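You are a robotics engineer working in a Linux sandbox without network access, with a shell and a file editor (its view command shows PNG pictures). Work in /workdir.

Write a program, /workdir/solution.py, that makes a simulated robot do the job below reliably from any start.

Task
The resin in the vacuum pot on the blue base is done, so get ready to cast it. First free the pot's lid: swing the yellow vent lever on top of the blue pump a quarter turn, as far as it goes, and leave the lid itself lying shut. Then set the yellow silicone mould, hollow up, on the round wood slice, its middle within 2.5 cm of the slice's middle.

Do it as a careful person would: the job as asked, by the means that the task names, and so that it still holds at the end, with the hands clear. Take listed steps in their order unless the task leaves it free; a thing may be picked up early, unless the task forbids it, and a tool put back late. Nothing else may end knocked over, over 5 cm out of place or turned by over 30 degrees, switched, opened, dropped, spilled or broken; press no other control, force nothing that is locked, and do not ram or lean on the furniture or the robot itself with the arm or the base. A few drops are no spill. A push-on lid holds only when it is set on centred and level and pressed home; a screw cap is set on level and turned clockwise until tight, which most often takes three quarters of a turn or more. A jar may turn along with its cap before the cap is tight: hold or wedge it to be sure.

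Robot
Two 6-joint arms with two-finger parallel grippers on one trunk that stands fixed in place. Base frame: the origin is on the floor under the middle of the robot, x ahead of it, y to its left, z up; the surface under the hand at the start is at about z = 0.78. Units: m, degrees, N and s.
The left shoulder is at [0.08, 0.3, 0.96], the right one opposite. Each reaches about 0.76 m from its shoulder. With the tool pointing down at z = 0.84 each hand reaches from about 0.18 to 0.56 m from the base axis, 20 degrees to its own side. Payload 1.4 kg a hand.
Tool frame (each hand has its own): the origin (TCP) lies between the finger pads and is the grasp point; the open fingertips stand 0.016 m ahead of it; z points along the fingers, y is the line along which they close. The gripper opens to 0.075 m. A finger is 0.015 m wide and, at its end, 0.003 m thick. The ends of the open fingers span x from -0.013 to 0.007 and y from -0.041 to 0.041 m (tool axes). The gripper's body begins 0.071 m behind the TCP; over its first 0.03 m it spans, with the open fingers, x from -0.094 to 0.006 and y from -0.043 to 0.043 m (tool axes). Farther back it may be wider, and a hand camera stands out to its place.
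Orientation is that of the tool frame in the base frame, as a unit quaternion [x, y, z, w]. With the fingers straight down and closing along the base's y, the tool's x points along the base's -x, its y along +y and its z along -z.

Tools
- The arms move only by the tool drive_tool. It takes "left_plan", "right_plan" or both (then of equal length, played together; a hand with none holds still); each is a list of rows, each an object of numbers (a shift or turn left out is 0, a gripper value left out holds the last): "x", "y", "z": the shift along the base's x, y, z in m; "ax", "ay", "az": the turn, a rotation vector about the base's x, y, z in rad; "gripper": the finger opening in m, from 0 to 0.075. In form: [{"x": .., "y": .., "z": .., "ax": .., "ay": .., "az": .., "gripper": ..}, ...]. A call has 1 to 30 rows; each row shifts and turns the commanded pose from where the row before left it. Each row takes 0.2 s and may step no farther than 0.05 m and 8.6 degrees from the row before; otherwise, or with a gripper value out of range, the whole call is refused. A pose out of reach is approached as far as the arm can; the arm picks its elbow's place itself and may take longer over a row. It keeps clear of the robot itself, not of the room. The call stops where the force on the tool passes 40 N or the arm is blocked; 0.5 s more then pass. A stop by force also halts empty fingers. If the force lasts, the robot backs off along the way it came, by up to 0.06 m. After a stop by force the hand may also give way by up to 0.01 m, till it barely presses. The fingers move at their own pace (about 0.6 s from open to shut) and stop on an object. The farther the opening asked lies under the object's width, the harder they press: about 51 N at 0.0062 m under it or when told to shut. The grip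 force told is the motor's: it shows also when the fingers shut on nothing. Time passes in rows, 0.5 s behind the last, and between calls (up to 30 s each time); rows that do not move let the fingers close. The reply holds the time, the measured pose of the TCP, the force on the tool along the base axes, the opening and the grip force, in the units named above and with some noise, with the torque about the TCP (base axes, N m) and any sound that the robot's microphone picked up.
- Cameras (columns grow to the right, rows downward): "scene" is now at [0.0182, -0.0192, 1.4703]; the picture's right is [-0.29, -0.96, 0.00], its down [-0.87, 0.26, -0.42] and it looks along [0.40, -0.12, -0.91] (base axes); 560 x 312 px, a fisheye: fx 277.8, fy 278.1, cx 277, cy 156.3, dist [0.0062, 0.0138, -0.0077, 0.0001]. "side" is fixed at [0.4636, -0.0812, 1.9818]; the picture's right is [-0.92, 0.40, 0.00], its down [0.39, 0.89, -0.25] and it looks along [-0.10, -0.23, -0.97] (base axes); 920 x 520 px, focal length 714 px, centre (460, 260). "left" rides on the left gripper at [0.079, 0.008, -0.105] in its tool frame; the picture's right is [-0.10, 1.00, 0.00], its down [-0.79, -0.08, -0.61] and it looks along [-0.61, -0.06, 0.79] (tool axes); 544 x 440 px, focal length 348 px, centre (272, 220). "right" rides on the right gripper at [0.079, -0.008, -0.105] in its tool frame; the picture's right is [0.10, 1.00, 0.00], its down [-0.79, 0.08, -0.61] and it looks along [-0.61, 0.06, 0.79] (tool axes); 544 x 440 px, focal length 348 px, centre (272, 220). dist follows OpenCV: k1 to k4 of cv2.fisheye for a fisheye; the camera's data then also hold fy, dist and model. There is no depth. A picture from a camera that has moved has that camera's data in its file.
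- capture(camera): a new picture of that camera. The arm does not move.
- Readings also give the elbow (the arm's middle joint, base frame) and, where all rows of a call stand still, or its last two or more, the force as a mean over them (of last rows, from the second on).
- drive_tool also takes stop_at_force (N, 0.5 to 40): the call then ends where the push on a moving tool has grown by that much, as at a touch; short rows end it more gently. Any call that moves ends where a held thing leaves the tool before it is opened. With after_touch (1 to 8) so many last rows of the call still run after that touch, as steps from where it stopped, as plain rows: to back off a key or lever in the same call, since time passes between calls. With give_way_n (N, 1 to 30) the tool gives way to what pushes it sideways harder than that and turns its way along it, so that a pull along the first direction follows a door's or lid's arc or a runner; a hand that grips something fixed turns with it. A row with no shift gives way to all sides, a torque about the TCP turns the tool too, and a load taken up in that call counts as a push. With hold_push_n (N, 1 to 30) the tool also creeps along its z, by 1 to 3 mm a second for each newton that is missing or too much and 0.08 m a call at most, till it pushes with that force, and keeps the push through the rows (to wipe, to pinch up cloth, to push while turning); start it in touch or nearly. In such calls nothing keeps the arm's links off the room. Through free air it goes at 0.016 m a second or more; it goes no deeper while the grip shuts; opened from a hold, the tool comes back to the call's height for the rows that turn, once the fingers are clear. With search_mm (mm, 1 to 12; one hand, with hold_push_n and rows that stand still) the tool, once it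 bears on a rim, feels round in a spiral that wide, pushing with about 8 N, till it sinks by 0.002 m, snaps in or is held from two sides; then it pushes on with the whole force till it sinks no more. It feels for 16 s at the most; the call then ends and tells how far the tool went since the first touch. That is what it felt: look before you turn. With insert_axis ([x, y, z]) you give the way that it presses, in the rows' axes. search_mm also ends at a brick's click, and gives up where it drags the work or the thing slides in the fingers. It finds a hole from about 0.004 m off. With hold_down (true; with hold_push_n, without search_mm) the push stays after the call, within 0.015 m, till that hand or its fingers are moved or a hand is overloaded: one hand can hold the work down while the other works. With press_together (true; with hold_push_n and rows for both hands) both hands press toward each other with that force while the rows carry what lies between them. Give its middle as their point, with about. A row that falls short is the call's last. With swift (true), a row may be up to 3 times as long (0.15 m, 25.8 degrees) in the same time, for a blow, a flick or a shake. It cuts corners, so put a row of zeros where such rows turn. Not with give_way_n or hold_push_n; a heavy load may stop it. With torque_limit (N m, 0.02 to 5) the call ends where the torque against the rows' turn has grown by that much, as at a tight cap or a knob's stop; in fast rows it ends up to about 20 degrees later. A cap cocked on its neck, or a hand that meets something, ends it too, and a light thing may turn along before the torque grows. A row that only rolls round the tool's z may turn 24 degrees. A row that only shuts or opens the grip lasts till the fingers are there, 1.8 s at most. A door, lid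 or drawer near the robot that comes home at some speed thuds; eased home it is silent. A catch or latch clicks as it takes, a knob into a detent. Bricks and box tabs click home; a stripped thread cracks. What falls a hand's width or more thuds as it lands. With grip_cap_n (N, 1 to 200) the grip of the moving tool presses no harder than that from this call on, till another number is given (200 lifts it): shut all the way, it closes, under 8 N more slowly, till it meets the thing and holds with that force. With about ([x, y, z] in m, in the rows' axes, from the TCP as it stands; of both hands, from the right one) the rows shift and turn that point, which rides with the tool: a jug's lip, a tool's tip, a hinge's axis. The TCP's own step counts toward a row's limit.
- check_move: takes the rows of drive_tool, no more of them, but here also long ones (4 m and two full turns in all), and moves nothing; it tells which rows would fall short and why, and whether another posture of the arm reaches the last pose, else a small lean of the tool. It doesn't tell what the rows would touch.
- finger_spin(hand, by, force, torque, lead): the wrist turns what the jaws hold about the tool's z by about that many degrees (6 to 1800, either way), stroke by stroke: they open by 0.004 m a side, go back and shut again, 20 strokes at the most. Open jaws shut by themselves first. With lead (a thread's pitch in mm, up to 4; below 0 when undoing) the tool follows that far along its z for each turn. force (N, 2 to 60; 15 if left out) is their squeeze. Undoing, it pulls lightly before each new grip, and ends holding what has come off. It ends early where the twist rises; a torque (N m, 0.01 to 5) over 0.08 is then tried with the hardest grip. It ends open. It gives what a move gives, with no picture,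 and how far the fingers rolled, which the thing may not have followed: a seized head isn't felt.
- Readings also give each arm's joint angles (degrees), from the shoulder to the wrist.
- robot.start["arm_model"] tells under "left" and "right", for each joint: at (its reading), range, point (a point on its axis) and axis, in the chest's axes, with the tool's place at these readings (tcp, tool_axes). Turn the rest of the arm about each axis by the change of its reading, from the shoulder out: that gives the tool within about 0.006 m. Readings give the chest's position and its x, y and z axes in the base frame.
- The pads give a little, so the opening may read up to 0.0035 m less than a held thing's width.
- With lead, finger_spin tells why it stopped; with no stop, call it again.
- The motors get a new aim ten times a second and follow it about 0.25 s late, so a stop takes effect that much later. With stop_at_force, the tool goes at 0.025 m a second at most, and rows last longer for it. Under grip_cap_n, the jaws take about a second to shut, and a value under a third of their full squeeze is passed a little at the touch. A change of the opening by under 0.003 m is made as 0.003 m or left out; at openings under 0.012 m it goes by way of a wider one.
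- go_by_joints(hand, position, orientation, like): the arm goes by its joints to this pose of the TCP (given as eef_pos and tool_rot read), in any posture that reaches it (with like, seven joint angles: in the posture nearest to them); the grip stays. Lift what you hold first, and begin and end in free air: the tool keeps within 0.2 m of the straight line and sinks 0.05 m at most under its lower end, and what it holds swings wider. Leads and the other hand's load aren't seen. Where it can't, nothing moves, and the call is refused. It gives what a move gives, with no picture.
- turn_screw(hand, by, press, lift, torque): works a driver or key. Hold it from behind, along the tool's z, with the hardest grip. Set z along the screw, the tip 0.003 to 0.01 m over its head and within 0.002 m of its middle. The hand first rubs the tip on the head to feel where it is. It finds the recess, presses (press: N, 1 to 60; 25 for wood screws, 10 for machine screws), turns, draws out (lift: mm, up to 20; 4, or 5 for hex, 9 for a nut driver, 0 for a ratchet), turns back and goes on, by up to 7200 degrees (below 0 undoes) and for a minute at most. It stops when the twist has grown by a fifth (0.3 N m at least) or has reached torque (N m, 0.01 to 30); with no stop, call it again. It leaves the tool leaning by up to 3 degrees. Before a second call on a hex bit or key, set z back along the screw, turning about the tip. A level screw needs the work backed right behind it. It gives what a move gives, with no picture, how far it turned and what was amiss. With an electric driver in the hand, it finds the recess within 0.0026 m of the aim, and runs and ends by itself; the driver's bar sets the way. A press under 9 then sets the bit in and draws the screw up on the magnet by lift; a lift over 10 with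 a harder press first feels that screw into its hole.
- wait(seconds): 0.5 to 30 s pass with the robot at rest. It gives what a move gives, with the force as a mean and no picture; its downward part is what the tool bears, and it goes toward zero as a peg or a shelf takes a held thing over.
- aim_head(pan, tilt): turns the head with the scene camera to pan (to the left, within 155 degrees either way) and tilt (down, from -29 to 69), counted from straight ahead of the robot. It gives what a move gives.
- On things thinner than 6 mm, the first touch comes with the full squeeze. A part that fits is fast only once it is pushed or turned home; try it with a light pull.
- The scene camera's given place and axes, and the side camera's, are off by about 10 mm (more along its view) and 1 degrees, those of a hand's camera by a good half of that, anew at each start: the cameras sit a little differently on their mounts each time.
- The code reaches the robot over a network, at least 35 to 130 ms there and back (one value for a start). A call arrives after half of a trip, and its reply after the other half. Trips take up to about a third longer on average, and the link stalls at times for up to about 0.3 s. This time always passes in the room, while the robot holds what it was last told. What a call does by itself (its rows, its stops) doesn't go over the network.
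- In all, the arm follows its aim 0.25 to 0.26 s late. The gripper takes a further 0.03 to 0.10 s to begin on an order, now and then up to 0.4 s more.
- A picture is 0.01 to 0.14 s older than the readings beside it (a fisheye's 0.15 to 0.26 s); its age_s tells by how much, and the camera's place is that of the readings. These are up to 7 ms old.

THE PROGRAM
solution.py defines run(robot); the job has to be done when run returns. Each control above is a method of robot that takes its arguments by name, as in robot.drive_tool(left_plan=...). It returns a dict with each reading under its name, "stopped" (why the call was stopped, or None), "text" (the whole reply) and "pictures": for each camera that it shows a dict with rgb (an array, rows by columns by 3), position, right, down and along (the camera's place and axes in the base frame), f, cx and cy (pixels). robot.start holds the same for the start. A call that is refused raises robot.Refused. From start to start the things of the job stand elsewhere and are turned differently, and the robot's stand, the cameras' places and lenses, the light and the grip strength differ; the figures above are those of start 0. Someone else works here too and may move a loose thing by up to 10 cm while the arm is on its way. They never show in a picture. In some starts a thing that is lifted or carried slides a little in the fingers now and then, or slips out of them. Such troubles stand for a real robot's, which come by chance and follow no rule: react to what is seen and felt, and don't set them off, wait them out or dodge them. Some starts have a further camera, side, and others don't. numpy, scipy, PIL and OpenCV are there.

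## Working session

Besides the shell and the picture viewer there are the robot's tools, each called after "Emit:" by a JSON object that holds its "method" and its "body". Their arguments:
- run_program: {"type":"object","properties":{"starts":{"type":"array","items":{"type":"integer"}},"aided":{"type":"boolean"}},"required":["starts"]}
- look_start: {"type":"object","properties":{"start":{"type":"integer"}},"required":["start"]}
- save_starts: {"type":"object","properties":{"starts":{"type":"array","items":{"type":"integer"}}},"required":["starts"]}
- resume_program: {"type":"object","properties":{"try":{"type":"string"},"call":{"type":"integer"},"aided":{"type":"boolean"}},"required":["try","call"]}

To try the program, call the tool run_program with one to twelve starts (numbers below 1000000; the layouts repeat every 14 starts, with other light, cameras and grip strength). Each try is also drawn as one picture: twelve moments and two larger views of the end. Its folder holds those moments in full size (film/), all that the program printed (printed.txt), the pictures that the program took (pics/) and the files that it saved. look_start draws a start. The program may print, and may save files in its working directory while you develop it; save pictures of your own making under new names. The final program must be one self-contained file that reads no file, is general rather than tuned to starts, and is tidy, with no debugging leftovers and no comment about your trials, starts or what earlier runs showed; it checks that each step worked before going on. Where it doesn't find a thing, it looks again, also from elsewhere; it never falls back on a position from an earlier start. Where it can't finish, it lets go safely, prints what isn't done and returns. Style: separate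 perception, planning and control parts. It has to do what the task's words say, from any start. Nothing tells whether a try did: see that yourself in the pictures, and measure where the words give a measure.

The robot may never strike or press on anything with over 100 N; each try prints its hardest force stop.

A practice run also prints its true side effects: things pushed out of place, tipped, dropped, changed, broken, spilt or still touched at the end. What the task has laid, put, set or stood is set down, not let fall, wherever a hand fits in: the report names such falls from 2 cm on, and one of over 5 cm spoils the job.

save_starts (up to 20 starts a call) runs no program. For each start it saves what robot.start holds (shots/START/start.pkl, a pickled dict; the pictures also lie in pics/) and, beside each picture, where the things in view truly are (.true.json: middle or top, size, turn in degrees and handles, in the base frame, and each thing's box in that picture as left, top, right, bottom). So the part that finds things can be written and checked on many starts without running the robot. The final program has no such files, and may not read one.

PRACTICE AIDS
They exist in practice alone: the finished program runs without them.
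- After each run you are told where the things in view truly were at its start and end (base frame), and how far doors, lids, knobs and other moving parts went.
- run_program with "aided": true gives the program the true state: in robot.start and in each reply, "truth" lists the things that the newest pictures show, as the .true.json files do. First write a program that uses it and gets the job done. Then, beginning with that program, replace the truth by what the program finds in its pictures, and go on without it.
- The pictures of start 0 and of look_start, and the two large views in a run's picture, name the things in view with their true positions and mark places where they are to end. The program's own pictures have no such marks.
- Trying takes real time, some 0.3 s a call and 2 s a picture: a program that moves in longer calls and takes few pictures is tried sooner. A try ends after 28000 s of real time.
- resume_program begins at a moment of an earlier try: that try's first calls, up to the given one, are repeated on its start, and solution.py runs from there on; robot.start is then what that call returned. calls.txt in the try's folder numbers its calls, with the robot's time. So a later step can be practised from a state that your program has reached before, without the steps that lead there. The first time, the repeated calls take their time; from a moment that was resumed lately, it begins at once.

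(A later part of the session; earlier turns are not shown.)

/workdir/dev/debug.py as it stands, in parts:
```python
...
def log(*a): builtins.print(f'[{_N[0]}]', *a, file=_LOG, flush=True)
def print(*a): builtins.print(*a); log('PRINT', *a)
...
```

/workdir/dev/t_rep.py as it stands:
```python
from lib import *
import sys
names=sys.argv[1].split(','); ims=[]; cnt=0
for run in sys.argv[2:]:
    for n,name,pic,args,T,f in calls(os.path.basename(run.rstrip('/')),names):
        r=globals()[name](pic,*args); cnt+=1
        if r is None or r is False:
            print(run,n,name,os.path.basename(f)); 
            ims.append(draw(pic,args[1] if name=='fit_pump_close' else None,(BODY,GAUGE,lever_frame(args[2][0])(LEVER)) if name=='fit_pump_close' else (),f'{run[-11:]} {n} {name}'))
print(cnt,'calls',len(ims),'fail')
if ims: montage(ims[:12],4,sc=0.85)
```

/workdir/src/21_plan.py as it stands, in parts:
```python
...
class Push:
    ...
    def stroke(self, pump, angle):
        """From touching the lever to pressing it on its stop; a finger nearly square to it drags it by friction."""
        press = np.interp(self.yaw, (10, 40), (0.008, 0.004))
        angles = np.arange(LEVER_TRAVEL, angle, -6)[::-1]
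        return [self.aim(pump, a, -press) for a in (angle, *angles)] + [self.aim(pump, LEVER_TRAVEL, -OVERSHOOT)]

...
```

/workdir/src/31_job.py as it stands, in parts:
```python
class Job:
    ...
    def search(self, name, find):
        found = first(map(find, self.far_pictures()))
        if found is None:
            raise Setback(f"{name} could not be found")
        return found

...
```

Emit:
{"method": "run_program", "body": {"starts": [2,3,4,5,6,7,8,9,11,12,13,15], "aided": true}}

```text
start 2: the program ran to its end; ended at 120 s after 101 calls; force stops 0; side effects: none; picture: runs/013_start2/film.png
truly, at the start (base frame, m): vent valve middle [0.534, -0.598, 0.959], turned to 0.0 degrees (shut 0.0, open 90.0); yellow silicone mould middle [0.299, -0.016, 0.788], turned 121.0 degrees; large wood slice face top [0.363, -0.168, 0.794], turned -155.0 degrees; rusty nail middle [0.166, -0.778, 0.785], turned -90.0 degrees; kitchen scale tare button middle [0.238, -0.457, 0.799], slid to -0.0 (shut 0.0, open 0.002); dry piece of bark middle [0.137, -0.827, 0.786], turned -135.0 degrees; compass middle [0.044, -0.799, 0.79], turned -118.0 degrees; kitchen scale middle [0.338, -0.475, 0.789], turned -133.0 degrees; wooden stirring stick middle [0.309, -0.914, 0.784], turned -49.0 degrees; wooden stirring stick middle [0.296, -0.928, 0.784], turned -44.0 degrees; vacuum pump switch middle [0.5, -0.54, 0.838], turned to -14.0 degrees (shut -14.0, open 14.0); wooden stirring stick middle [0.282, -0.941, 0.784], turned -39.0 degrees; foam brush middle [0.025, -0.95, 0.79], turned -166.0 degrees; resin-coated bark middle [-0.068, -0.896, 0.787], turned -135.0 degrees; dry piece of bark middle [0.223, -1.001, 0.787], turned -121.0 degrees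; work lamp switch middle [0.411, -0.98, 0.813], turned to 14.0 degrees (shut -14.0, open 14.0)
truly, at the end (base frame, m): vent valve middle [0.534, -0.573, 0.959], turned to 90.0 degrees (shut 0.0, open 90.0); yellow silicone mould middle [0.362, -0.17, 0.802], turned 121.0 degrees; large wood slice face top [0.363, -0.168, 0.794], turned -155.0 degrees; rusty nail middle [0.122, -0.73, 0.785], turned -118.0 degrees; big rusty nail middle [0.052, -0.733, 0.786], turned -142.0 degrees; kitchen scale middle [0.338, -0.475, 0.789], turned -133.0 degrees; rusty nail middle [0.166, -0.778, 0.785], turned -90.0 degrees; rusty nail middle [0.031, -0.759, 0.785], turned -11.0 degrees; big rusty nail middle [0.003, -0.752, 0.786], turned 79.0 degrees; rusty nail middle [0.034, -0.789, 0.785], turned -162.0 degrees; compass needle middle [0.042, -0.798, 0.792], turned to 0.0 degrees (shut 0.0, open 360.0); compass middle [0.044, -0.799, 0.79], turned -118.0 degrees; dry piece of bark middle [0.137, -0.827, 0.786], turned -135.0 degrees; work lamp arm middle [0.262, -0.917, 1.198], turned to 0.0 degrees (shut 0.0, open -75.0); wooden stirring stick middle [0.309, -0.914, 0.784], turned -49.0 degrees; resin-wet nail middle [-0.077, -0.883, 0.792], turned -135.0 degrees
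truly, parts that move: vent valve turns from 0 (shut) to 90 (open) degrees: 0 at the start, 0 to 90 on the way, 90 at the end; kitchen scale tare button slides from 0 (shut) to 2 (open) mm: -0 at the start, -0 to -0 on the way, -0 at the end; vacuum pump switch turns from -14 (shut) to 14 (open) degrees: -14 at the start, -14 to -14 on the way, -14 at the end; work lamp switch turns from -14 (shut) to 14 (open) degrees: 14 at the start, 14 to 14 on the way, 14 at the end; degasser lid turns from 0 (shut) to 100 (open) degrees: -0 at the start, -0 to -0 on the way, -0 at the end; work lamp arm turns from 0 (shut) to -75 (open) degrees: 0 at the start, 0 to 0 on the way, 0 at the end; vacuum gauge needle turns from 0 (shut) to 275 (open) degrees: -0 at the start, -0 to -0 on the way, -0 at the end; compass needle turns from 0 (shut) to 360 (open) degrees: 0 at the start, 0 to 0 on the way, 0 at the end
Done: the pot is vented and the mould lies on the slice.

start 3: the program ran to its end; ended at 123 s after 97 calls; force stops 0; side effects: none; picture: runs/013_start3/film.png
truly, at the start (base frame, m): vent valve middle [0.75, 0.005, 0.959], turned to 0.0 degrees (shut 0.0, open 90.0); yellow silicone mould middle [0.23, 0.075, 0.788], turned 70.0 degrees; large wood slice face top [0.247, 0.209, 0.794], turned -96.0 degrees; kitchen scale tare button middle [0.441, -0.152, 0.799], slid to -0.0 (shut 0.0, open 0.002); big rusty nail middle [0.506, -0.432, 0.786], turned -97.0 degrees; rusty nail middle [0.553, -0.38, 0.785], turned -73.0 degrees; rough wood slice middle [0.247, 0.209, 0.787], turned -46.0 degrees; rusty nail middle [0.508, -0.465, 0.785], turned 34.0 degrees; big rusty nail middle [0.484, -0.479, 0.786], turned 124.0 degrees; rusty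 nail middle [0.532, -0.484, 0.785], turned -117.0 degrees; rusty nail middle [0.618, -0.383, 0.785], turned -45.0 degrees; compass middle [0.546, -0.484, 0.79], turned -73.0 degrees; kitchen scale middle [0.525, -0.094, 0.789], turned -88.0 degrees; dry piece of bark middle [0.631, -0.438, 0.786], turned -90.0 degrees; resin-wet nail middle [0.52, -0.629, 0.792], turned -90.0 degrees; resin-wet nail middle [0.515, -0.631, 0.792], turned 91.0 degrees
truly, at the end (base frame, m): vent valve middle [0.733, 0.022, 0.959], turned to 90.0 degrees (shut 0.0, open 90.0); yellow silicone mould middle [0.249, 0.21, 0.802], turned 140.0 degrees; large wood slice face top [0.247, 0.209, 0.794], turned -96.0 degrees; rough wood slice middle [0.247, 0.209, 0.787], turned -46.0 degrees; kitchen scale tare button middle [0.441, -0.152, 0.799], slid to -0.0 (shut 0.0, open 0.002); big rusty nail middle [0.506, -0.432, 0.786], turned -97.0 degrees; rusty nail middle [0.553, -0.38, 0.785], turned -73.0 degrees; big rusty nail middle [0.484, -0.479, 0.786], turned 124.0 degrees; rusty nail middle [0.508, -0.465, 0.785], turned 34.0 degrees; rusty nail middle [0.532, -0.484, 0.785], turned -117.0 degrees; kitchen scale middle [0.525, -0.094, 0.789], turned -88.0 degrees; compass needle middle [0.544, -0.485, 0.792], turned to 0.0 degrees (shut 0.0, open 360.0); compass middle [0.546, -0.484, 0.79], turned -73.0 degrees; rusty nail middle [0.618, -0.383, 0.785], turned -45.0 degrees; dry piece of bark middle [0.631, -0.438, 0.786], turned -90.0 degrees; resin-coated bark middle [0.536, -0.632, 0.787], turned -90.0 degrees
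truly, parts that move: vent valve turns from 0 (shut) to 90 (open) degrees: 0 at the start, 0 to 90 on the way, 90 at the end; kitchen scale tare button slides from 0 (shut) to 2 (open) mm: -0 at the start, -0 to -0 on the way, -0 at the end; vacuum pump switch turns from -14 (shut) to 14 (open) degrees: -14 at the start, -14 to -14 on the way, -14 at the end; degasser lid turns from 0 (shut) to 100 (open) degrees: -0 at the start, -0 to -0 on the way, -0 at the end; work lamp arm turns from 0 (shut) to -75 (open) degrees: 0 at the start, 0 to 0 on the way, 0 at the end; vacuum gauge needle turns from 0 (shut) to 275 (open) degrees: -0 at the start, -0 to -0 on the way, -0 at the end; work lamp switch turns from -14 (shut) to 14 (open) degrees: 14 at the start, 14 to 14 on the way, 14 at the end; compass needle turns from 0 (shut) to 360 (open) degrees: 0 at the start, 0 to 0 on the way, 0 at the end
Done: the pot is vented and the mould lies on the slice.

start 4: the program ran to its end; ended at 172 s after 145 calls; force stops 0; side effects: none; picture: runs/013_start4/film.png
truly, at the start (base frame, m): vent valve middle [0.75, 0.005, 0.959], turned to 0.0 degrees (shut 0.0, open 90.0); yellow silicone mould middle [0.333, 0.123, 0.788], turned 78.0 degrees; large wood slice face top [0.527, 0.14, 0.794], turned -140.0 degrees; big rusty nail middle [0.506, -0.432, 0.786], turned -97.0 degrees; rusty nail middle [0.553, -0.38, 0.785], turned -73.0 degrees; rusty nail middle [0.508, -0.465, 0.785], turned 34.0 degrees; big rusty nail middle [0.484, -0.479, 0.786], turned 124.0 degrees; rough wood slice middle [0.527, 0.14, 0.787], turned -90.0 degrees; kitchen scale tare button middle [0.608, -0.218, 0.799], slid to -0.0 (shut 0.0, open 0.002);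 rusty nail middle [0.532, -0.484, 0.785], turned -117.0 degrees; compass needle middle [0.544, -0.485, 0.792], turned to 0.0 degrees (shut 0.0, open 360.0); rusty nail middle [0.618, -0.383, 0.785], turned -45.0 degrees; compass middle [0.546, -0.484, 0.79], turned -73.0 degrees; dry piece of bark middle [0.631, -0.438, 0.786], turned -90.0 degrees; kitchen scale middle [0.692, -0.16, 0.789], turned -88.0 degrees; resin-coated bark middle [0.536, -0.632, 0.787], turned -90.0 degrees
truly, at the end (base frame, m): vent valve middle [0.733, 0.022, 0.959], turned to 90.0 degrees (shut 0.0, open 90.0); yellow silicone mould middle [0.524, 0.141, 0.802], turned 79.0 degrees; large wood slice face top [0.527, 0.14, 0.794], turned -140.0 degrees; big rusty nail middle [0.506, -0.432, 0.786], turned -97.0 degrees; rusty nail middle [0.553, -0.38, 0.785], turned -73.0 degrees; big rusty nail middle [0.484, -0.479, 0.786], turned 124.0 degrees; rusty nail middle [0.508, -0.465, 0.785], turned 34.0 degrees; rough wood slice middle [0.527, 0.14, 0.787], turned -90.0 degrees; rusty nail middle [0.532, -0.484, 0.785], turned -117.0 degrees; compass needle middle [0.544, -0.485, 0.792], turned to 0.0 degrees (shut 0.0, open 360.0); kitchen scale tare button middle [0.608, -0.218, 0.799], slid to -0.0 (shut 0.0, open 0.002); compass middle [0.546, -0.484, 0.79], turned -73.0 degrees; rusty nail middle [0.618, -0.383, 0.785], turned -45.0 degrees; dry piece of bark middle [0.631, -0.438, 0.786], turned -90.0 degrees; kitchen scale middle [0.692, -0.16, 0.789], turned -88.0 degrees
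truly, parts that move: vent valve turns from 0 (shut) to 90 (open) degrees: 0 at the start, 0 to 90 on the way, 90 at the end; kitchen scale tare button slides from 0 (shut) to 2 (open) mm: -0 at the start, -0 to -0 on the way, -0 at the end; compass needle turns from 0 (shut) to 360 (open) degrees: 0 at the start, 0 to 0 on the way, 0 at the end; vacuum pump switch turns from -14 (shut) to 14 (open) degrees: -14 at the start, -14 to -14 on the way, -14 at the end; degasser lid turns from 0 (shut) to 100 (open) degrees: -0 at the start, -0 to -0 on the way, -0 at the end; work lamp arm turns from 0 (shut) to -75 (open) degrees: 0 at the start, 0 to 0 on the way, 0 at the end; work lamp switch turns from -14 (shut) to 14 (open) degrees: 14 at the start, 14 to 14 on the way, 14 at the end; vacuum gauge needle turns from 0 (shut) to 275 (open) degrees: -0 at the start, -0 to -0 on the way, -0 at the end
Setback: the mould is not seen to lie centred on the slice.
Done: the pot is vented and the mould lies on the slice.

start 5: the program ran to its end; ended at 113 s after 87 calls; force stops 0; side effects: none; picture: runs/013_start5/film.png
truly, at the start (base frame, m): vent valve middle [0.75, 0.005, 0.959], turned to 0.0 degrees (shut 0.0, open 90.0); yellow silicone mould middle [0.323, 0.018, 0.788], turned -161.0 degrees; large wood slice face top [0.393, 0.15, 0.794], turned 127.0 degrees; rough wood slice middle [0.393, 0.15, 0.787], turned 177.0 degrees; kitchen scale tare button middle [0.538, -0.218, 0.799], slid to -0.0 (shut 0.0, open 0.002); big rusty nail middle [0.506, -0.432, 0.786], turned -97.0 degrees; rusty nail middle [0.553, -0.38, 0.785], turned -73.0 degrees; rusty nail middle [0.508, -0.465, 0.785], turned 34.0 degrees; big rusty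 nail middle [0.484, -0.479, 0.786], turned 124.0 degrees; rusty nail middle [0.532, -0.484, 0.785], turned -117.0 degrees; compass needle middle [0.544, -0.485, 0.792], turned to 0.0 degrees (shut 0.0, open 360.0); compass middle [0.546, -0.484, 0.79], turned -73.0 degrees; kitchen scale middle [0.622, -0.16, 0.789], turned -88.0 degrees; resin-coated bark middle [0.536, -0.632, 0.787], turned -90.0 degrees; foam brush middle [0.639, -0.604, 0.79], turned -121.0 degrees; vacuum pump switch middle [0.685, 0.022, 0.838], turned to -14.0 degrees (shut -14.0, open 14.0)
truly, at the end (base frame, m): vent valve middle [0.733, 0.022, 0.959], turned to 90.0 degrees (shut 0.0, open 90.0); yellow silicone mould middle [0.394, 0.152, 0.802], turned -160.0 degrees; large wood slice face top [0.393, 0.15, 0.794], turned 127.0 degrees; rough wood slice middle [0.393, 0.15, 0.787], turned 177.0 degrees; kitchen scale tare button middle [0.538, -0.218, 0.799], slid to -0.0 (shut 0.0, open 0.002); big rusty nail middle [0.506, -0.432, 0.786], turned -97.0 degrees; rusty nail middle [0.553, -0.38, 0.785], turned -73.0 degrees; big rusty nail middle [0.484, -0.479, 0.786], turned 124.0 degrees; rusty nail middle [0.508, -0.465, 0.785], turned 34.0 degrees; rusty nail middle [0.532, -0.484, 0.785], turned -117.0 degrees; compass needle middle [0.544, -0.485, 0.792], turned to 0.0 degrees (shut 0.0, open 360.0); compass middle [0.546, -0.484, 0.79], turned -73.0 degrees; rusty nail middle [0.618, -0.383, 0.785], turned -45.0 degrees; kitchen scale middle [0.622, -0.16, 0.789], turned -88.0 degrees; dry piece of bark middle [0.631, -0.438, 0.786], turned -90.0 degrees; resin-coated bark middle [0.536, -0.632, 0.787], turned -90.0 degrees
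truly, parts that move: vent valve turns from 0 (shut) to 90 (open) degrees: 0 at the start, 0 to 90 on the way, 90 at the end; kitchen scale tare button slides from 0 (shut) to 2 (open) mm: -0 at the start, -0 to -0 on the way, -0 at the end; compass needle turns from 0 (shut) to 360 (open) degrees: 0 at the start, 0 to 0 on the way, 0 at the end; vacuum pump switch turns from -14 (shut) to 14 (open) degrees: -14 at the start, -14 to -14 on the way, -14 at the end; degasser lid turns from 0 (shut) to 100 (open) degrees: -0 at the start, -0 to -0 on the way, -0 at the end; work lamp arm turns from 0 (shut) to -75 (open) degrees: 0 at the start, 0 to 0 on the way, 0 at the end; vacuum gauge needle turns from 0 (shut) to 275 (open) degrees: -0 at the start, -0 to -0 on the way, -0 at the end; work lamp switch turns from -14 (shut) to 14 (open) degrees: 14 at the start, 14 to 14 on the way, 14 at the end
Done: the pot is vented and the mould lies on the slice.

start 6: the program ran to its end; ended at 119 s after 91 calls; force stops 0; side effects: none; picture: runs/013_start6/film.png
truly, at the start (base frame, m): vent valve middle [0.75, 0.005, 0.959], turned to 0.0 degrees (shut 0.0, open 90.0); yellow silicone mould middle [0.261, 0.126, 0.788], turned 102.0 degrees; large wood slice face top [0.391, 0.081, 0.794], turned 141.0 degrees; kitchen scale tare button middle [0.441, -0.164, 0.799], slid to -0.0 (shut 0.0, open 0.002); big rusty nail middle [0.506, -0.432, 0.786], turned -97.0 degrees; rusty nail middle [0.553, -0.38, 0.785], turned -73.0 degrees; rusty nail middle [0.508, -0.465, 0.785], turned 34.0 degrees; big rusty nail middle [0.484, -0.479, 0.786], turned 124.0 degrees; rough wood slice middle [0.391, 0.081, 0.787], turned -169.0 degrees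; rusty nail middle [0.532, -0.484, 0.785], turned -117.0 degrees; compass needle middle [0.544, -0.485, 0.792], turned to 0.0 degrees (shut 0.0, open 360.0); compass middle [0.546, -0.484, 0.79], turned -73.0 degrees; rusty nail middle [0.618, -0.383, 0.785], turned -45.0 degrees; kitchen scale middle [0.525, -0.106, 0.789], turned -88.0 degrees; dry piece of bark middle [0.631, -0.438, 0.786], turned -90.0 degrees; resin-wet nail middle [0.515, -0.631, 0.792], turned 91.0 degrees
truly, at the end (base frame, m): vent valve middle [0.733, 0.022, 0.959], turned to 90.0 degrees (shut 0.0, open 90.0); yellow silicone mould middle [0.391, 0.081, 0.802], turned 162.0 degrees; large wood slice face top [0.391, 0.081, 0.794], turned 141.0 degrees; kitchen scale tare button middle [0.441, -0.164, 0.799], slid to -0.0 (shut 0.0, open 0.002); big rusty nail middle [0.506, -0.432, 0.786], turned -97.0 degrees; rough wood slice middle [0.391, 0.081, 0.787], turned -169.0 degrees; rusty nail middle [0.553, -0.38, 0.785], turned -73.0 degrees; big rusty nail middle [0.484, -0.479, 0.786], turned 124.0 degrees; rusty nail middle [0.508, -0.465, 0.785], turned 34.0 degrees; kitchen scale middle [0.525, -0.106, 0.789], turned -88.0 degrees; rusty nail middle [0.532, -0.484, 0.785], turned -117.0 degrees; compass needle middle [0.544, -0.485, 0.792], turned to 0.0 degrees (shut 0.0, open 360.0); compass middle [0.546, -0.484, 0.79], turned -73.0 degrees; rusty nail middle [0.618, -0.383, 0.785], turned -45.0 degrees; dry piece of bark middle [0.631, -0.438, 0.786], turned -90.0 degrees; resin-coated bark middle [0.536, -0.632, 0.787], turned -90.0 degrees
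truly, parts that move: vent valve turns from 0 (shut) to 90 (open) degrees: 0 at the start, 0 to 90 on the way, 90 at the end; kitchen scale tare button slides from 0 (shut) to 2 (open) mm: -0 at the start, -0 to -0 on the way, -0 at the end; compass needle turns from 0 (shut) to 360 (open) degrees: 0 at the start, 0 to 0 on the way, 0 at the end; vacuum pump switch turns from -14 (shut) to 14 (open) degrees: -14 at the start, -14 to -14 on the way, -14 at the end; degasser lid turns from 0 (shut) to 100 (open) degrees: -0 at the start, -0 to -0 on the way, -0 at the end; work lamp arm turns from 0 (shut) to -75 (open) degrees: 0 at the start, 0 to 0 on the way, 0 at the end; vacuum gauge needle turns from 0 (shut) to 275 (open) degrees: -0 at the start, -0 to -0 on the way, -0 at the end; work lamp switch turns from -14 (shut) to 14 (open) degrees: 14 at the start, 14 to 14 on the way, 14 at the end
Done: the pot is vented and the mould lies on the slice.

start 7: the program ran to its end; ended at 143 s after 120 calls; force stops 0; side effects: none; picture: runs/013_start7/film.png
truly, at the start (base frame, m): vent valve middle [0.569, -0.562, 0.959], turned to 0.0 degrees (shut 0.0, open 90.0); yellow silicone mould middle [0.255, -0.141, 0.788], turned -124.0 degrees; large wood slice face top [0.42, -0.194, 0.794], turned -50.0 degrees; rusty nail middle [0.157, -0.695, 0.785], turned -118.0 degrees; kitchen scale tare button middle [0.245, -0.553, 0.799], slid to -0.0 (shut 0.0, open 0.002); rusty nail middle [0.202, -0.742, 0.785], turned -90.0 degrees; dry piece of bark middle [0.172, -0.792, 0.786], turned -135.0 degrees; kitchen scale middle [0.345, -0.571, 0.789], turned -133.0 degrees; compass middle [0.08, -0.764, 0.79], turned -118.0 degrees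; foam brush middle [0.06, -0.915, 0.79], turned -166.0 degrees; resin-coated bark middle [-0.033, -0.861, 0.787], turned -135.0 degrees; vacuum pump switch middle [0.535, -0.504, 0.838], turned to -14.0 degrees (shut -14.0, open 14.0); small piece of bark middle [0.201, -1.014, 0.787], turned -155.0 degrees; wooden stirring stick middle [-0.086, -0.928, 0.784], turned -147.0 degrees; work lamp arm middle [0.297, -0.882, 1.198], turned to 0.0 degrees (shut 0.0, open -75.0)
truly, at the end (base frame, m): vent valve middle [0.569, -0.538, 0.959], turned to 90.0 degrees (shut 0.0, open 90.0); yellow silicone mould middle [0.418, -0.197, 0.802], turned -166.0 degrees; large wood slice face top [0.413, -0.194, 0.794], turned -52.0 degrees; rusty nail middle [0.157, -0.695, 0.785], turned -118.0 degrees; big rusty nail middle [0.088, -0.698, 0.786], turned -142.0 degrees; kitchen scale middle [0.345, -0.571, 0.789], turned -133.0 degrees; rusty nail middle [0.202, -0.742, 0.785], turned -90.0 degrees; rusty nail middle [0.066, -0.723, 0.785], turned -11.0 degrees; big rusty nail middle [0.039, -0.717, 0.786], turned 79.0 degrees; rusty nail middle [0.07, -0.754, 0.785], turned -162.0 degrees; compass needle middle [0.078, -0.763, 0.792], turned to 0.0 degrees (shut 0.0, open 360.0); compass middle [0.08, -0.764, 0.79], turned -118.0 degrees; dry piece of bark middle [0.172, -0.792, 0.786], turned -135.0 degrees; work lamp arm middle [0.297, -0.882, 1.198], turned to 0.0 degrees (shut 0.0, open -75.0); vacuum pump switch middle [0.535, -0.504, 0.838], turned to -14.0 degrees (shut -14.0, open 14.0); foam brush middle [0.06, -0.915, 0.79], turned -166.0 degrees
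truly, parts that move: vent valve turns from 0 (shut) to 90 (open) degrees: 0 at the start, 0 to 90 on the way, 90 at the end; kitchen scale tare button slides from 0 (shut) to 2 (open) mm: -0 at the start, -0 to -0 on the way, -0 at the end; vacuum pump switch turns from -14 (shut) to 14 (open) degrees: -14 at the start, -14 to -14 on the way, -14 at the end; work lamp arm turns from 0 (shut) to -75 (open) degrees: 0 at the start, 0 to 0 on the way, 0 at the end; degasser lid turns from 0 (shut) to 100 (open) degrees: -0 at the start, -0 to -0 on the way, -0 at the end; work lamp switch turns from -14 (shut) to 14 (open) degrees: 14 at the start, 14 to 14 on the way, 14 at the end; compass needle turns from 0 (shut) to 360 (open) degrees: 0 at the start, 0 to 0 on the way, 0 at the end
Done: the pot is vented and the mould lies on the slice.

start 8: the program ran to its end; ended at 111 s after 86 calls; force stops 0; side effects: none; picture: runs/013_start8/film.png
truly, at the start (base frame, m): vent valve middle [0.75, 0.005, 0.959], turned to 0.0 degrees (shut 0.0, open 90.0); yellow silicone mould middle [0.362, 0.184, 0.788], turned -111.0 degrees; large wood slice face top [0.548, 0.14, 0.794], turned -140.0 degrees; big rusty nail middle [0.506, -0.432, 0.786], turned -97.0 degrees; rusty nail middle [0.553, -0.38, 0.785], turned -73.0 degrees; rusty nail middle [0.508, -0.465, 0.785], turned 34.0 degrees; big rusty nail middle [0.484, -0.479, 0.786], turned 124.0 degrees; rough wood slice middle [0.548, 0.14, 0.787], turned -90.0 degrees; rusty nail middle [0.532, -0.484, 0.785], turned -117.0 degrees; rusty nail middle [0.618, -0.383, 0.785], turned -45.0 degrees; compass needle middle [0.544, -0.485, 0.792], turned to 0.0 degrees (shut 0.0, open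 360.0); compass middle [0.546, -0.484, 0.79], turned -73.0 degrees; kitchen scale tare button middle [0.629, -0.218, 0.799], slid to -0.0 (shut 0.0, open 0.002); dry piece of bark middle [0.631, -0.438, 0.786], turned -90.0 degrees; kitchen scale middle [0.713, -0.16, 0.789], turned -88.0 degrees; foam brush middle [0.639, -0.604, 0.79], turned -121.0 degrees
truly, at the end (base frame, m): vent valve middle [0.733, 0.022, 0.959], turned to 90.0 degrees (shut 0.0, open 90.0); yellow silicone mould middle [0.543, 0.145, 0.802], turned -111.0 degrees; large wood slice face top [0.548, 0.14, 0.794], turned -140.0 degrees; big rusty nail middle [0.506, -0.432, 0.786], turned -97.0 degrees; rusty nail middle [0.553, -0.38, 0.785], turned -73.0 degrees; big rusty nail middle [0.484, -0.479, 0.786], turned 124.0 degrees; rusty nail middle [0.508, -0.465, 0.785], turned 34.0 degrees; rough wood slice middle [0.548, 0.14, 0.787], turned -90.0 degrees; rusty nail middle [0.532, -0.484, 0.785], turned -117.0 degrees; compass needle middle [0.544, -0.485, 0.792], turned to 0.0 degrees (shut 0.0, open 360.0); compass middle [0.546, -0.484, 0.79], turned -73.0 degrees; rusty nail middle [0.618, -0.383, 0.785], turned -45.0 degrees; kitchen scale tare button middle [0.629, -0.218, 0.799], slid to -0.0 (shut 0.0, open 0.002); dry piece of bark middle [0.631, -0.438, 0.786], turned -90.0 degrees; resin-coated bark middle [0.536, -0.632, 0.787], turned -90.0 degrees
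truly, parts that move: vent valve turns from 0 (shut) to 90 (open) degrees: 0 at the start, 0 to 90 on the way, 90 at the end; compass needle turns from 0 (shut) to 360 (open) degrees: 0 at the start, 0 to 0 on the way, 0 at the end; kitchen scale tare button slides from 0 (shut) to 2 (open) mm: -0 at the start, -0 to -0 on the way, -0 at the end; vacuum pump switch turns from -14 (shut) to 14 (open) degrees: -14 at the start, -14 to -14 on the way, -14 at the end; degasser lid turns from 0 (shut) to 100 (open) degrees: -0 at the start, -0 to -0 on the way, -0 at the end; work lamp arm turns from 0 (shut) to -75 (open) degrees: 0 at the start, 0 to 0 on the way, 0 at the end; vacuum gauge needle turns from 0 (shut) to 275 (open) degrees: -0 at the start, -0 to -0 on the way, -0 at the end; work lamp switch turns from -14 (shut) to 14 (open) degrees: 14 at the start, 14 to 14 on the way, 14 at the end
Done: the pot is vented and the mould lies on the slice.

start 9: the program ran to its end; ended at 105 s after 82 calls; force stops 0; side effects: none; picture: runs/013_start9/film.png
truly, at the start (base frame, m): vent valve middle [0.534, -0.527, 0.959], turned to 0.0 degrees (shut 0.0, open 90.0); yellow silicone mould middle [0.288, 0.034, 0.788], turned 133.0 degrees; large wood slice face top [0.4, -0.156, 0.794], turned -8.0 degrees; rusty nail middle [0.122, -0.659, 0.785], turned -118.0 degrees; rusty nail middle [0.166, -0.707, 0.785], turned -90.0 degrees; kitchen scale tare button middle [0.198, -0.506, 0.799], slid to -0.0 (shut 0.0, open 0.002); dry piece of bark middle [0.137, -0.756, 0.786], turned -135.0 degrees; big rusty nail middle [0.052, -0.663, 0.786], turned -142.0 degrees; kitchen scale middle [0.298, -0.525, 0.789], turned -133.0 degrees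; rusty nail middle [0.031, -0.688, 0.785], turned -11.0 degrees; compass middle [0.044, -0.729, 0.79], turned -118.0 degrees; big rusty nail middle [0.003, -0.681, 0.786], turned 79.0 degrees; wooden stirring stick middle [0.309, -0.844, 0.784], turned -49.0 degrees; foam brush middle [0.025, -0.879, 0.79], turned -166.0 degrees; dry piece of bark middle [0.223, -0.93, 0.787], turned -121.0 degrees; resin-wet nail middle [-0.077, -0.812, 0.792], turned -135.0 degrees
truly, at the end (base frame, m): vent valve middle [0.534, -0.503, 0.959], turned to 90.0 degrees (shut 0.0, open 90.0); yellow silicone mould middle [0.403, -0.16, 0.802], turned 133.0 degrees; large wood slice face top [0.4, -0.156, 0.794], turned -8.0 degrees; kitchen scale tare button middle [0.198, -0.506, 0.799], slid to -0.0 (shut 0.0, open 0.002); rusty nail middle [0.122, -0.659, 0.785], turned -118.0 degrees; kitchen scale middle [0.298, -0.525, 0.789], turned -133.0 degrees; big rusty nail middle [0.052, -0.663, 0.786], turned -142.0 degrees; rusty nail middle [0.166, -0.707, 0.785], turned -90.0 degrees; rusty nail middle [0.031, -0.688, 0.785], turned -11.0 degrees; dry piece of bark middle [0.137, -0.756, 0.786], turned -135.0 degrees; compass needle middle [0.042, -0.728, 0.792], turned to 0.0 degrees (shut 0.0, open 360.0); big rusty nail middle [0.003, -0.681, 0.786], turned 79.0 degrees; compass middle [0.044, -0.729, 0.79], turned -118.0 degrees; rusty nail middle [0.034, -0.719, 0.785], turned -162.0 degrees; work lamp arm middle [0.262, -0.847, 1.198], turned to 0.0 degrees (shut 0.0, open -75.0); wooden stirring stick middle [0.309, -0.844, 0.784], turned -49.0 degrees
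truly, parts that move: vent valve turns from 0 (shut) to 90 (open) degrees: 0 at the start, 0 to 90 on the way, 90 at the end; kitchen scale tare button slides from 0 (shut) to 2 (open) mm: -0 at the start, -0 to -0 on the way, -0 at the end; vacuum pump switch turns from -14 (shut) to 14 (open) degrees: -14 at the start, -14 to -14 on the way, -14 at the end; degasser lid turns from 0 (shut) to 100 (open) degrees: -0 at the start, -0 to -0 on the way, -0 at the end; work lamp arm turns from 0 (shut) to -75 (open) degrees: 0 at the start, 0 to 0 on the way, 0 at the end; work lamp switch turns from -14 (shut) to 14 (open) degrees: 14 at the start, 14 to 14 on the way, 14 at the end; vacuum gauge needle turns from 0 (shut) to 275 (open) degrees: -0 at the start, -0 to -0 on the way, -0 at the end; compass needle turns from 0 (shut) to 360 (open) degrees: 0 at the start, 0 to 0 on the way, 0 at the end
Done: the pot is vented and the mould lies on the slice.

start 11: the program ran to its end; ended at 139 s after 114 calls; force stops 0; side effects: none; picture: runs/013_start11/film.png
truly, at the start (base frame, m): vent valve middle [0.534, -0.598, 0.959], turned to 0.0 degrees (shut 0.0, open 90.0); yellow silicone mould middle [0.235, -0.183, 0.788], turned 152.0 degrees; large wood slice face top [0.359, -0.261, 0.794], turned -130.0 degrees; kitchen scale tare button middle [0.196, -0.575, 0.799], slid to -0.0 (shut 0.0, open 0.002); kitchen scale middle [0.296, -0.593, 0.789], turned -133.0 degrees; rusty nail middle [0.122, -0.73, 0.785], turned -118.0 degrees; rusty nail middle [0.166, -0.778, 0.785], turned -90.0 degrees; big rusty nail middle [0.052, -0.733, 0.786], turned -142.0 degrees; dry piece of bark middle [0.137, -0.827, 0.786], turned -135.0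 degrees; rusty nail middle [0.031, -0.759, 0.785], turned -11.0 degrees; compass middle [0.044, -0.799, 0.79], turned -118.0 degrees; big rusty nail middle [0.003, -0.752, 0.786], turned 79.0 degrees; wooden stirring stick middle [0.309, -0.914, 0.784], turned -49.0 degrees; vacuum pump switch middle [0.5, -0.54, 0.838], turned to -14.0 degrees (shut -14.0, open 14.0); wooden stirring stick middle [0.296, -0.928, 0.784], turned -44.0 degrees; wooden stirring stick middle [0.282, -0.941, 0.784], turned -39.0 degrees
truly, at the end (base frame, m): vent valve middle [0.534, -0.573, 0.959], turned to 90.0 degrees (shut 0.0, open 90.0); yellow silicone mould middle [0.357, -0.256, 0.802], turned -166.0 degrees; large wood slice face top [0.353, -0.263, 0.794], turned -128.0 degrees; kitchen scale tare button middle [0.196, -0.575, 0.799], slid to -0.0 (shut 0.0, open 0.002); kitchen scale middle [0.296, -0.593, 0.789], turned -133.0 degrees; rusty nail middle [0.122, -0.73, 0.785], turned -118.0 degrees; big rusty nail middle [0.052, -0.733, 0.786], turned -142.0 degrees; rusty nail middle [0.166, -0.778, 0.785], turned -90.0 degrees; rusty nail middle [0.031, -0.759, 0.785], turned -11.0 degrees; big rusty nail middle [0.003, -0.752, 0.786], turned 79.0 degrees; rusty nail middle [0.034, -0.789, 0.785], turned -162.0 degrees; compass needle middle [0.042, -0.798, 0.792], turned to 0.0 degrees (shut 0.0, open 360.0); compass middle [0.044, -0.799, 0.79], turned -118.0 degrees; dry piece of bark middle [0.137, -0.827, 0.786], turned -135.0 degrees; vacuum pump switch middle [0.5, -0.54, 0.838], turned to -14.0 degrees (shut -14.0, open 14.0); rough wood slice middle [0.353, -0.263, 0.787], turned -78.0 degrees
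truly, parts that move: vent valve turns from 0 (shut) to 90 (open) degrees: 0 at the start, 0 to 90 on the way, 90 at the end; kitchen scale tare button slides from 0 (shut) to 2 (open) mm: -0 at the start, -0 to -0 on the way, -0 at the end; vacuum pump switch turns from -14 (shut) to 14 (open) degrees: -14 at the start, -14 to -14 on the way, -14 at the end; degasser lid turns from 0 (shut) to 100 (open) degrees: -0 at the start, -0 to -0 on the way, -0 at the end; work lamp arm turns from 0 (shut) to -75 (open) degrees: 0 at the start, 0 to 0 on the way, 0 at the end; work lamp switch turns from -14 (shut) to 14 (open) degrees: 14 at the start, 14 to 14 on the way, 14 at the end; vacuum gauge needle turns from 0 (shut) to 275 (open) degrees: -0 at the start, -0 to -0 on the way, -0 at the end; compass needle turns from 0 (shut) to 360 (open) degrees: 0 at the start, 0 to 0 on the way, 0 at the end
Done: the pot is vented and the mould lies on the slice.

start 12: the program ran to its end; ended at 194 s after 158 calls; force stops 0; side effects: none; picture: runs/013_start12/film.png
truly, at the start (base frame, m): vent valve middle [0.75, 0.055, 0.959], turned to 0.0 degrees (shut 0.0, open 90.0); yellow silicone mould middle [0.302, 0.163, 0.788], turned 162.0 degrees; large wood slice face top [0.415, 0.19, 0.794], turned -140.0 degrees; rough wood slice middle [0.415, 0.19, 0.787], turned -90.0 degrees; big rusty nail middle [0.506, -0.382, 0.786], turned -97.0 degrees; big rusty nail middle [0.484, -0.429, 0.786], turned 124.0 degrees; rusty nail middle [0.553, -0.33, 0.785], turned -73.0 degrees; kitchen scale tare button middle [0.496, -0.168, 0.799], slid to -0.0 (shut 0.0, open 0.002); rusty nail middle [0.508, -0.415, 0.785], turned 34.0 degrees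; rusty nail middle [0.532, -0.434, 0.785], turned -117.0 degrees; compass middle [0.546, -0.434, 0.79], turned -73.0 degrees; rusty nail middle [0.618, -0.333, 0.785], turned -45.0 degrees; dry piece of bark middle [0.631, -0.388, 0.786], turned -90.0 degrees; kitchen scale middle [0.58, -0.11, 0.789], turned -88.0 degrees; resin-wet nail middle [0.52, -0.579, 0.792], turned -90.0 degrees; resin-wet nail middle [0.515, -0.581, 0.792], turned 91.0 degrees
truly, at the end (base frame, m): vent valve middle [0.733, 0.072, 0.959], turned to 90.0 degrees (shut 0.0, open 90.0); yellow silicone mould middle [0.412, 0.19, 0.802], turned 142.0 degrees; large wood slice face top [0.415, 0.19, 0.794], turned -140.0 degrees; rough wood slice middle [0.415, 0.19, 0.787], turned -90.0 degrees; big rusty nail middle [0.506, -0.382, 0.786], turned -97.0 degrees; big rusty nail middle [0.484, -0.429, 0.786], turned 124.0 degrees; rusty nail middle [0.508, -0.415, 0.785], turned 34.0 degrees; kitchen scale tare button middle [0.496, -0.168, 0.799], slid to -0.0 (shut 0.0, open 0.002); rusty nail middle [0.553, -0.33, 0.785], turned -73.0 degrees; rusty nail middle [0.532, -0.434, 0.785], turned -117.0 degrees; compass middle [0.546, -0.434, 0.79], turned -73.0 degrees; rusty nail middle [0.618, -0.333, 0.785], turned -45.0 degrees; resin-wet nail middle [0.52, -0.579, 0.792], turned -90.0 degrees; dry piece of bark middle [0.631, -0.388, 0.786], turned -90.0 degrees; resin-wet nail middle [0.515, -0.581, 0.792], turned 91.0 degrees; kitchen scale middle [0.58, -0.11, 0.789], turned -88.0 degrees
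truly, parts that move: vent valve turns from 0 (shut) to 90 (open) degrees: 0 at the start, 0 to 90 on the way, 90 at the end; kitchen scale tare button slides from 0 (shut) to 2 (open) mm: -0 at the start, -0 to -0 on the way, -0 at the end; vacuum pump switch turns from -14 (shut) to 14 (open) degrees: -14 at the start, -14 to -14 on the way, -14 at the end; degasser lid turns from 0 (shut) to 100 (open) degrees: -0 at the start, -0 to -0 on the way, -0 at the end; work lamp arm turns from 0 (shut) to -75 (open) degrees: 0 at the start, 0 to 0 on the way, 0 at the end; vacuum gauge needle turns from 0 (shut) to 275 (open) degrees: -0 at the start, -0 to -0 on the way, -0 at the end; work lamp switch turns from -14 (shut) to 14 (open) degrees: 14 at the start, 14 to 14 on the way, 14 at the end
Setback: the hand's camera does not show the pump clearly.
Done: the pot is vented and the mould lies on the slice.

start 13: the program ran to its end; ended at 131 s after 109 calls; force stops 0; side effects: none; picture: runs/013_start13/film.png
truly, at the start (base frame, m): vent valve middle [0.605, -0.527, 0.959], turned to 0.0 degrees (shut 0.0, open 90.0); yellow silicone mould middle [0.475, -0.044, 0.788], turned 99.0 degrees; large wood slice face top [0.356, -0.121, 0.794], turned 108.0 degrees; rusty nail middle [0.193, -0.659, 0.785], turned -118.0 degrees; big rusty nail middle [0.123, -0.663, 0.786], turned -142.0 degrees; rusty nail middle [0.237, -0.707, 0.785], turned -90.0 degrees; compass middle [0.115, -0.729, 0.79], turned -118.0 degrees; kitchen scale tare button middle [0.252, -0.49, 0.799], slid to -0.0 (shut 0.0, open 0.002); dry piece of bark middle [0.207, -0.756, 0.786], turned -135.0 degrees; kitchen scale middle [0.353, -0.508, 0.789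], turned -133.0 degrees; foam brush middle [0.096, -0.879, 0.79], turned -166.0 degrees; resin-coated bark middle [0.003, -0.825, 0.787], turned -135.0 degrees; wooden stirring stick middle [0.38, -0.844, 0.784], turned -49.0 degrees; wooden stirring stick middle [-0.05, -0.893, 0.784], turned -147.0 degrees; vacuum pump switch middle [0.571, -0.469, 0.838], turned to -14.0 degrees (shut -14.0, open 14.0); work lamp arm middle [0.333, -0.847, 1.198], turned to 0.0 degrees (shut 0.0, open -75.0)
truly, at the end (base frame, m): vent valve middle [0.605, -0.503, 0.959], turned to 90.0 degrees (shut 0.0, open 90.0); yellow silicone mould middle [0.354, -0.118, 0.802], turned 102.0 degrees; large wood slice face top [0.356, -0.114, 0.794], turned 109.0 degrees; rusty nail middle [0.193, -0.659, 0.785], turned -118.0 degrees; big rusty nail middle [0.123, -0.663, 0.786], turned -142.0 degrees; rusty nail middle [0.102, -0.688, 0.785], turned -11.0 degrees; big rusty nail middle [0.074, -0.681, 0.786], turned 79.0 degrees; rusty nail middle [0.237, -0.707, 0.785], turned -90.0 degrees; compass needle middle [0.113, -0.728, 0.792], turned to 0.0 degrees (shut 0.0, open 360.0); rusty nail middle [0.105, -0.719, 0.785], turned -162.0 degrees; compass middle [0.115, -0.729, 0.79], turned -118.0 degrees; kitchen scale middle [0.353, -0.508, 0.789], turned -133.0 degrees; dry piece of bark middle [0.207, -0.756, 0.786], turned -135.0 degrees; resin-wet nail middle [-0.006, -0.812, 0.792], turned -135.0 degrees; resin-wet nail middle [-0.011, -0.811, 0.792], turned 46.0 degrees; resin-wet nail middle [-0.007, -0.82, 0.792], turned 46.0 degrees
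truly, parts that move: vent valve turns from 0 (shut) to 90 (open) degrees: 0 at the start, 0 to 90 on the way, 90 at the end; kitchen scale tare button slides from 0 (shut) to 2 (open) mm: -0 at the start, -0 to -0 on the way, -0 at the end; vacuum pump switch turns from -14 (shut) to 14 (open) degrees: -14 at the start, -14 to -14 on the way, -14 at the end; work lamp arm turns from 0 (shut) to -75 (open) degrees: 0 at the start, 0 to 0 on the way, 0 at the end; degasser lid turns from 0 (shut) to 100 (open) degrees: -0 at the start, -0 to -0 on the way, -0 at the end; vacuum gauge needle turns from 0 (shut) to 275 (open) degrees: -0 at the start, -0 to -0 on the way, -0 at the end; compass needle turns from 0 (shut) to 360 (open) degrees: 0 at the start, 0 to 0 on the way, 0 at the end
Done: the pot is vented and the mould lies on the slice.

start 15: the program ran to its end; ended at 163 s after 139 calls; force stops 0; side effects: none; picture: runs/013_start15/film.png
truly, at the start (base frame, m): vent valve middle [0.545, 0.7, 0.959], turned to 0.0 degrees (shut 0.0, open 90.0); yellow silicone mould middle [0.381, 0.172, 0.788], turned -136.0 degrees; large wood slice face top [0.294, 0.327, 0.794], turned 138.0 degrees; plastic cup middle [0.368, 0.75, 0.871], turned 0.0 degrees; degasser lid middle [0.368, 0.754, 0.954], turned to -0.0 degrees (shut 0.0, open 100.0); sponge middle [-0.06, 0.63, 0.816]; vacuum pump switch middle [0.528, 0.635, 0.838], turned to -14.0 degrees (shut -14.0, open 14.0); rough wood slice middle [0.294, 0.327, 0.787], turned -172.0 degrees
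truly, at the end (base frame, m): vent valve middle [0.528, 0.683, 0.959], turned to 90.0 degrees (shut 0.0, open 90.0); yellow silicone mould middle [0.293, 0.331, 0.802], turned -136.0 degrees; large wood slice face top [0.294, 0.327, 0.794], turned 138.0 degrees; degasser lid middle [0.368, 0.754, 0.954], turned to -0.0 degrees (shut 0.0, open 100.0); sponge middle [-0.06, 0.63, 0.816]; plastic cup middle [0.368, 0.75, 0.871], turned 0.0 degrees; rough wood slice middle [0.294, 0.327, 0.787], turned -172.0 degrees; vacuum pump switch middle [0.528, 0.635, 0.838], turned to -14.0 degrees (shut -14.0, open 14.0)
truly, parts that move: vent valve turns from 0 (shut) to 90 (open) degrees: 0 at the start, 0 to 90 on the way, 90 at the end; degasser lid turns from 0 (shut) to 100 (open) degrees: -0 at the start, -0 to -0 on the way, -0 at the end; vacuum pump switch turns from -14 (shut) to 14 (open) degrees: -14 at the start, -14 to -14 on the way, -14 at the end; kitchen scale tare button slides from 0 (shut) to 2 (open) mm: -0 at the start, -0 to -0 on the way, -0 at the end; work lamp switch turns from -14 (shut) to 14 (open) degrees: 14 at the start, 14 to 14 on the way, 14 at the end; vacuum gauge needle turns from 0 (shut) to 275 (open) degrees: -0 at the start, -0 to -0 on the way, -0 at the end
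Done: the pot is vented and the mould lies on the slice.
```

```bash
cd /workdir; cat > dev/rs.py <<'E'
"""Compact summary of run logs."""
import sys,re,numpy as np
for run in sys.argv[1:]:
    L=open(f'{run}/log.txt').read().split('\n')
    num=lambda s:np.array([float(x) for x in re.findall(r'-?\d+\.?\d*',s)])
    ev=[];stroke=[];lever=True;F=0
    for l in L:
        if 'plan_pick' in l: lever=False; ev.append('PICK'+l.split(']')[-1])
        m=re.search(r'settled miss \[(.*?)\] bias \[(.*?)\] F \[(.*?)\] lever (\S+)',l)
        if m:
            F=max(F,np.linalg.norm(num(m[3])))
            if lever and m[4]!='None' and 0<float(m[4])<90: stroke.append(num(m[1]))
        if 'fit_pump_close' in l: ev.append('p-' if 'None' in l else 'p'+l.split(';')[-1].strip().split('.')[0])
        if 'find_pump' in l: ev.append('P-' if 'None' in l else 'P')
        if 'find_mould' in l: ev.append('m-' if 'None' in l else 'm')
        if 'find_slice' in l: ev.append('s-' if 'None' in l else 's')
        if 'grip (' in l: ev.append('G'+l.split(')')[1].split()[0])
        if 'STOP' in l or 'TEXT' in l or 'Setback' in l or 'Traceback' in l or 'Not done' in l: ev.append('<'+l[:130]+'>')
    S=np.array(stroke) if stroke else np.zeros((1,3))
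    print(run.split('/')[-1],f'F{F:.0f} dz{S[:,2].min():.0f}..{S[:,2].max():.0f} dxy{np.linalg.norm(S[:,:2],axis=1).max():.0f}',*ev)
E
python dev/rs.py runs/013_*; cd dev; python t_rep.py fit_pump_close,find_slice ../runs/013_start{4,12,7,11,15,13}
```

```text
013_start11 F17 dz-4..-2 dxy4 P p-0 p-1 p-3 p-2 p-3 p-2 p-3 p89 m s PICK 59 115 m m m G0.0544 m s- m s m s- G0.0749 m s
013_start12 F19 dz-11..4 dxy5 P p-9 p0 p0 p0 <[17] TEXT ['right hand out of reach, approached as far as the arm can: row 7 (row 7: the arm is stretched; short by 0.004 m and 0.> <[18] TEXT ['right hand out of reach, approached as far as the arm can: row 1 (row 1: the arm is stretched; short by 0.004 m and 0.> <[19] TEXT ['right hand out of reach, approached as far as the arm can: row 1 (row 1: the arm is stretched; short by 0.009 m and 0.> <[20] TEXT ['right hand out of reach, approached as far as the arm can: row 1 (row 1: the arm is stretched; short by 0.005 m and 0.> <[21] TEXT ['right hand out of reach, approached as far as the arm can: row 1 (row 1: the arm is stretched; short by 0.005 m and 0.> <[22] TEXT ['right hand out of reach, approached as far as the arm can: row 1 (row 1: the arm is stretched; short by 0.005 m and 0.> p- p- <[30] TEXT ['right hand out of reach, approached as far as the arm can: row 1 (row 1: joint 3 at its end (1 is at the shoulder); sh> <[32] PRINT Setback: the hand's camera does not show the pump clearly.> P p-6 p0 p0 p0 p0 <[58] TEXT ['right hand out of reach, approached as far as the arm can: row 1 (row 1: the arm is stretched; short by 0.004 m and 0.> <[59] TEXT ['right hand out of reach, approached as far as the arm can: row 1 (row 1: the arm is stretched; short by 0.007 m and 0.> <[60] TEXT ['right hand out of reach, approached as far as the arm can: row 1 (row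 1: the arm is stretched; short by 0.004 m and 0.> <[61] TEXT ['right hand out of reach, approached as far as the arm can: row 1 (row 1: the arm is stretched; short by 0.004 m and 0.> <[62] TEXT ['right hand out of reach, approached as far as the arm can: row 1 (row 1: the arm is stretched; short by 0.004 m and 0.> <[64] TEXT ['right hand out of reach, approached as far as the arm can: row 1 (row 1: the arm is stretched; short by 0.007 m and 0.> p1 <[70] TEXT ['right hand out of reach, approached as far as the arm can: row 1 (row 1: the arm is stretched; short by 0.007 m and 0.> <[72] TEXT ['right hand out of reach, approached as far as the arm can: row 1 (row 1: the arm is stretched; short by 0.006 m and 0.> p0 <[79] TEXT ['right hand out of reach, approached as far as the arm can: row 1 (row 1: the arm is stretched; short by 0.003 m and 0.> p88 m s PICK 68 85 m m m G0.0546 m s m s G0.0749 m s
013_start13 F14 dz1..2 dxy4 P p0 p0 p4 p2 p6 p-2 p-2 p-3 p89 m s PICK 6 75 m m m G0.0544 m s m s G0.075 m s
013_start15 F17 dz-16..18 dxy8 P p1 p0 p1 p0 p73 p74 p74 p74 p89 m s PICK 311 85 m m m G0.0546 m s m s G0.0746 m s
013_start2 F18 dz-2..4 dxy4 P p0 p3 p1 p-3 p-5 p90 m s PICK 25 85 m m m G0.0546 m s m s G0.075 m s
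013_start3 F16 dz-3..3 dxy5 P p-1 p0 p0 p0 p89 m s PICK 335 110 m m m G0.0545 m s- m s m s- G0.075 m s
013_start4 F22 dz-2..19 dxy29 P p-4 p1 p0 p0 p52 p53 p54 p54 p90 m s PICK 346 75 m m m G0.0545 m s G0.0751 m s- <[126] PRINT Setback: the mould is not seen to lie centred on the slice.> m s- m s- m s- m s- m- m s- m s
013_start5 F18 dz-3..-2 dxy4 P p-2 p0 p0 p-0 p90 m s PICK 287 85 m m m G0.0545 m s m s G0.0749 m s
013_start6 F17 dz-4..4 dxy5 P p-3 p0 p0 p-0 p89 m s PICK 9 95 m m m G0.0544 m s m s G0.0751 m s
013_start7 F27 dz-2..-2 dxy4 P p0 p10 p8 p8 p2 p3 p89 m s PICK 322 105 m m m m m G0.0553 m s- m s m s m s- G0.0745 m s
013_start8 F16 dz-3..-2 dxy5 P p-8 p0 p0 p0 p89 m s PICK 334 60 m m m G0.0545 m s m s G0.0749 m s
013_start9 F11 dz-3..1 dxy4 P p0 p10 p4 p6 p2 p90 m s PICK 39 85 m m m G0.0547 m s G0.0745 m s
../runs/013_start4 125 find_slice 148_left
../runs/013_start4 129 find_slice 152_scene
../runs/013_start4 132 find_slice 155_scene
../runs/013_start4 135 find_slice 158_scene
../runs/013_start4 138 find_slice 161_scene
../runs/013_start4 144 find_slice 167_scene
../runs/013_start12 27 fit_pump_close 032_right
../runs/013_start12 29 fit_pump_close 034_right
../runs/013_start7 99 find_slice 118_right
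../runs/013_start7 110 find_slice 130_right
../runs/013_start11 98 find_slice 116_right
../runs/013_start11 105 find_slice 124_right
88 calls 12 fail
```

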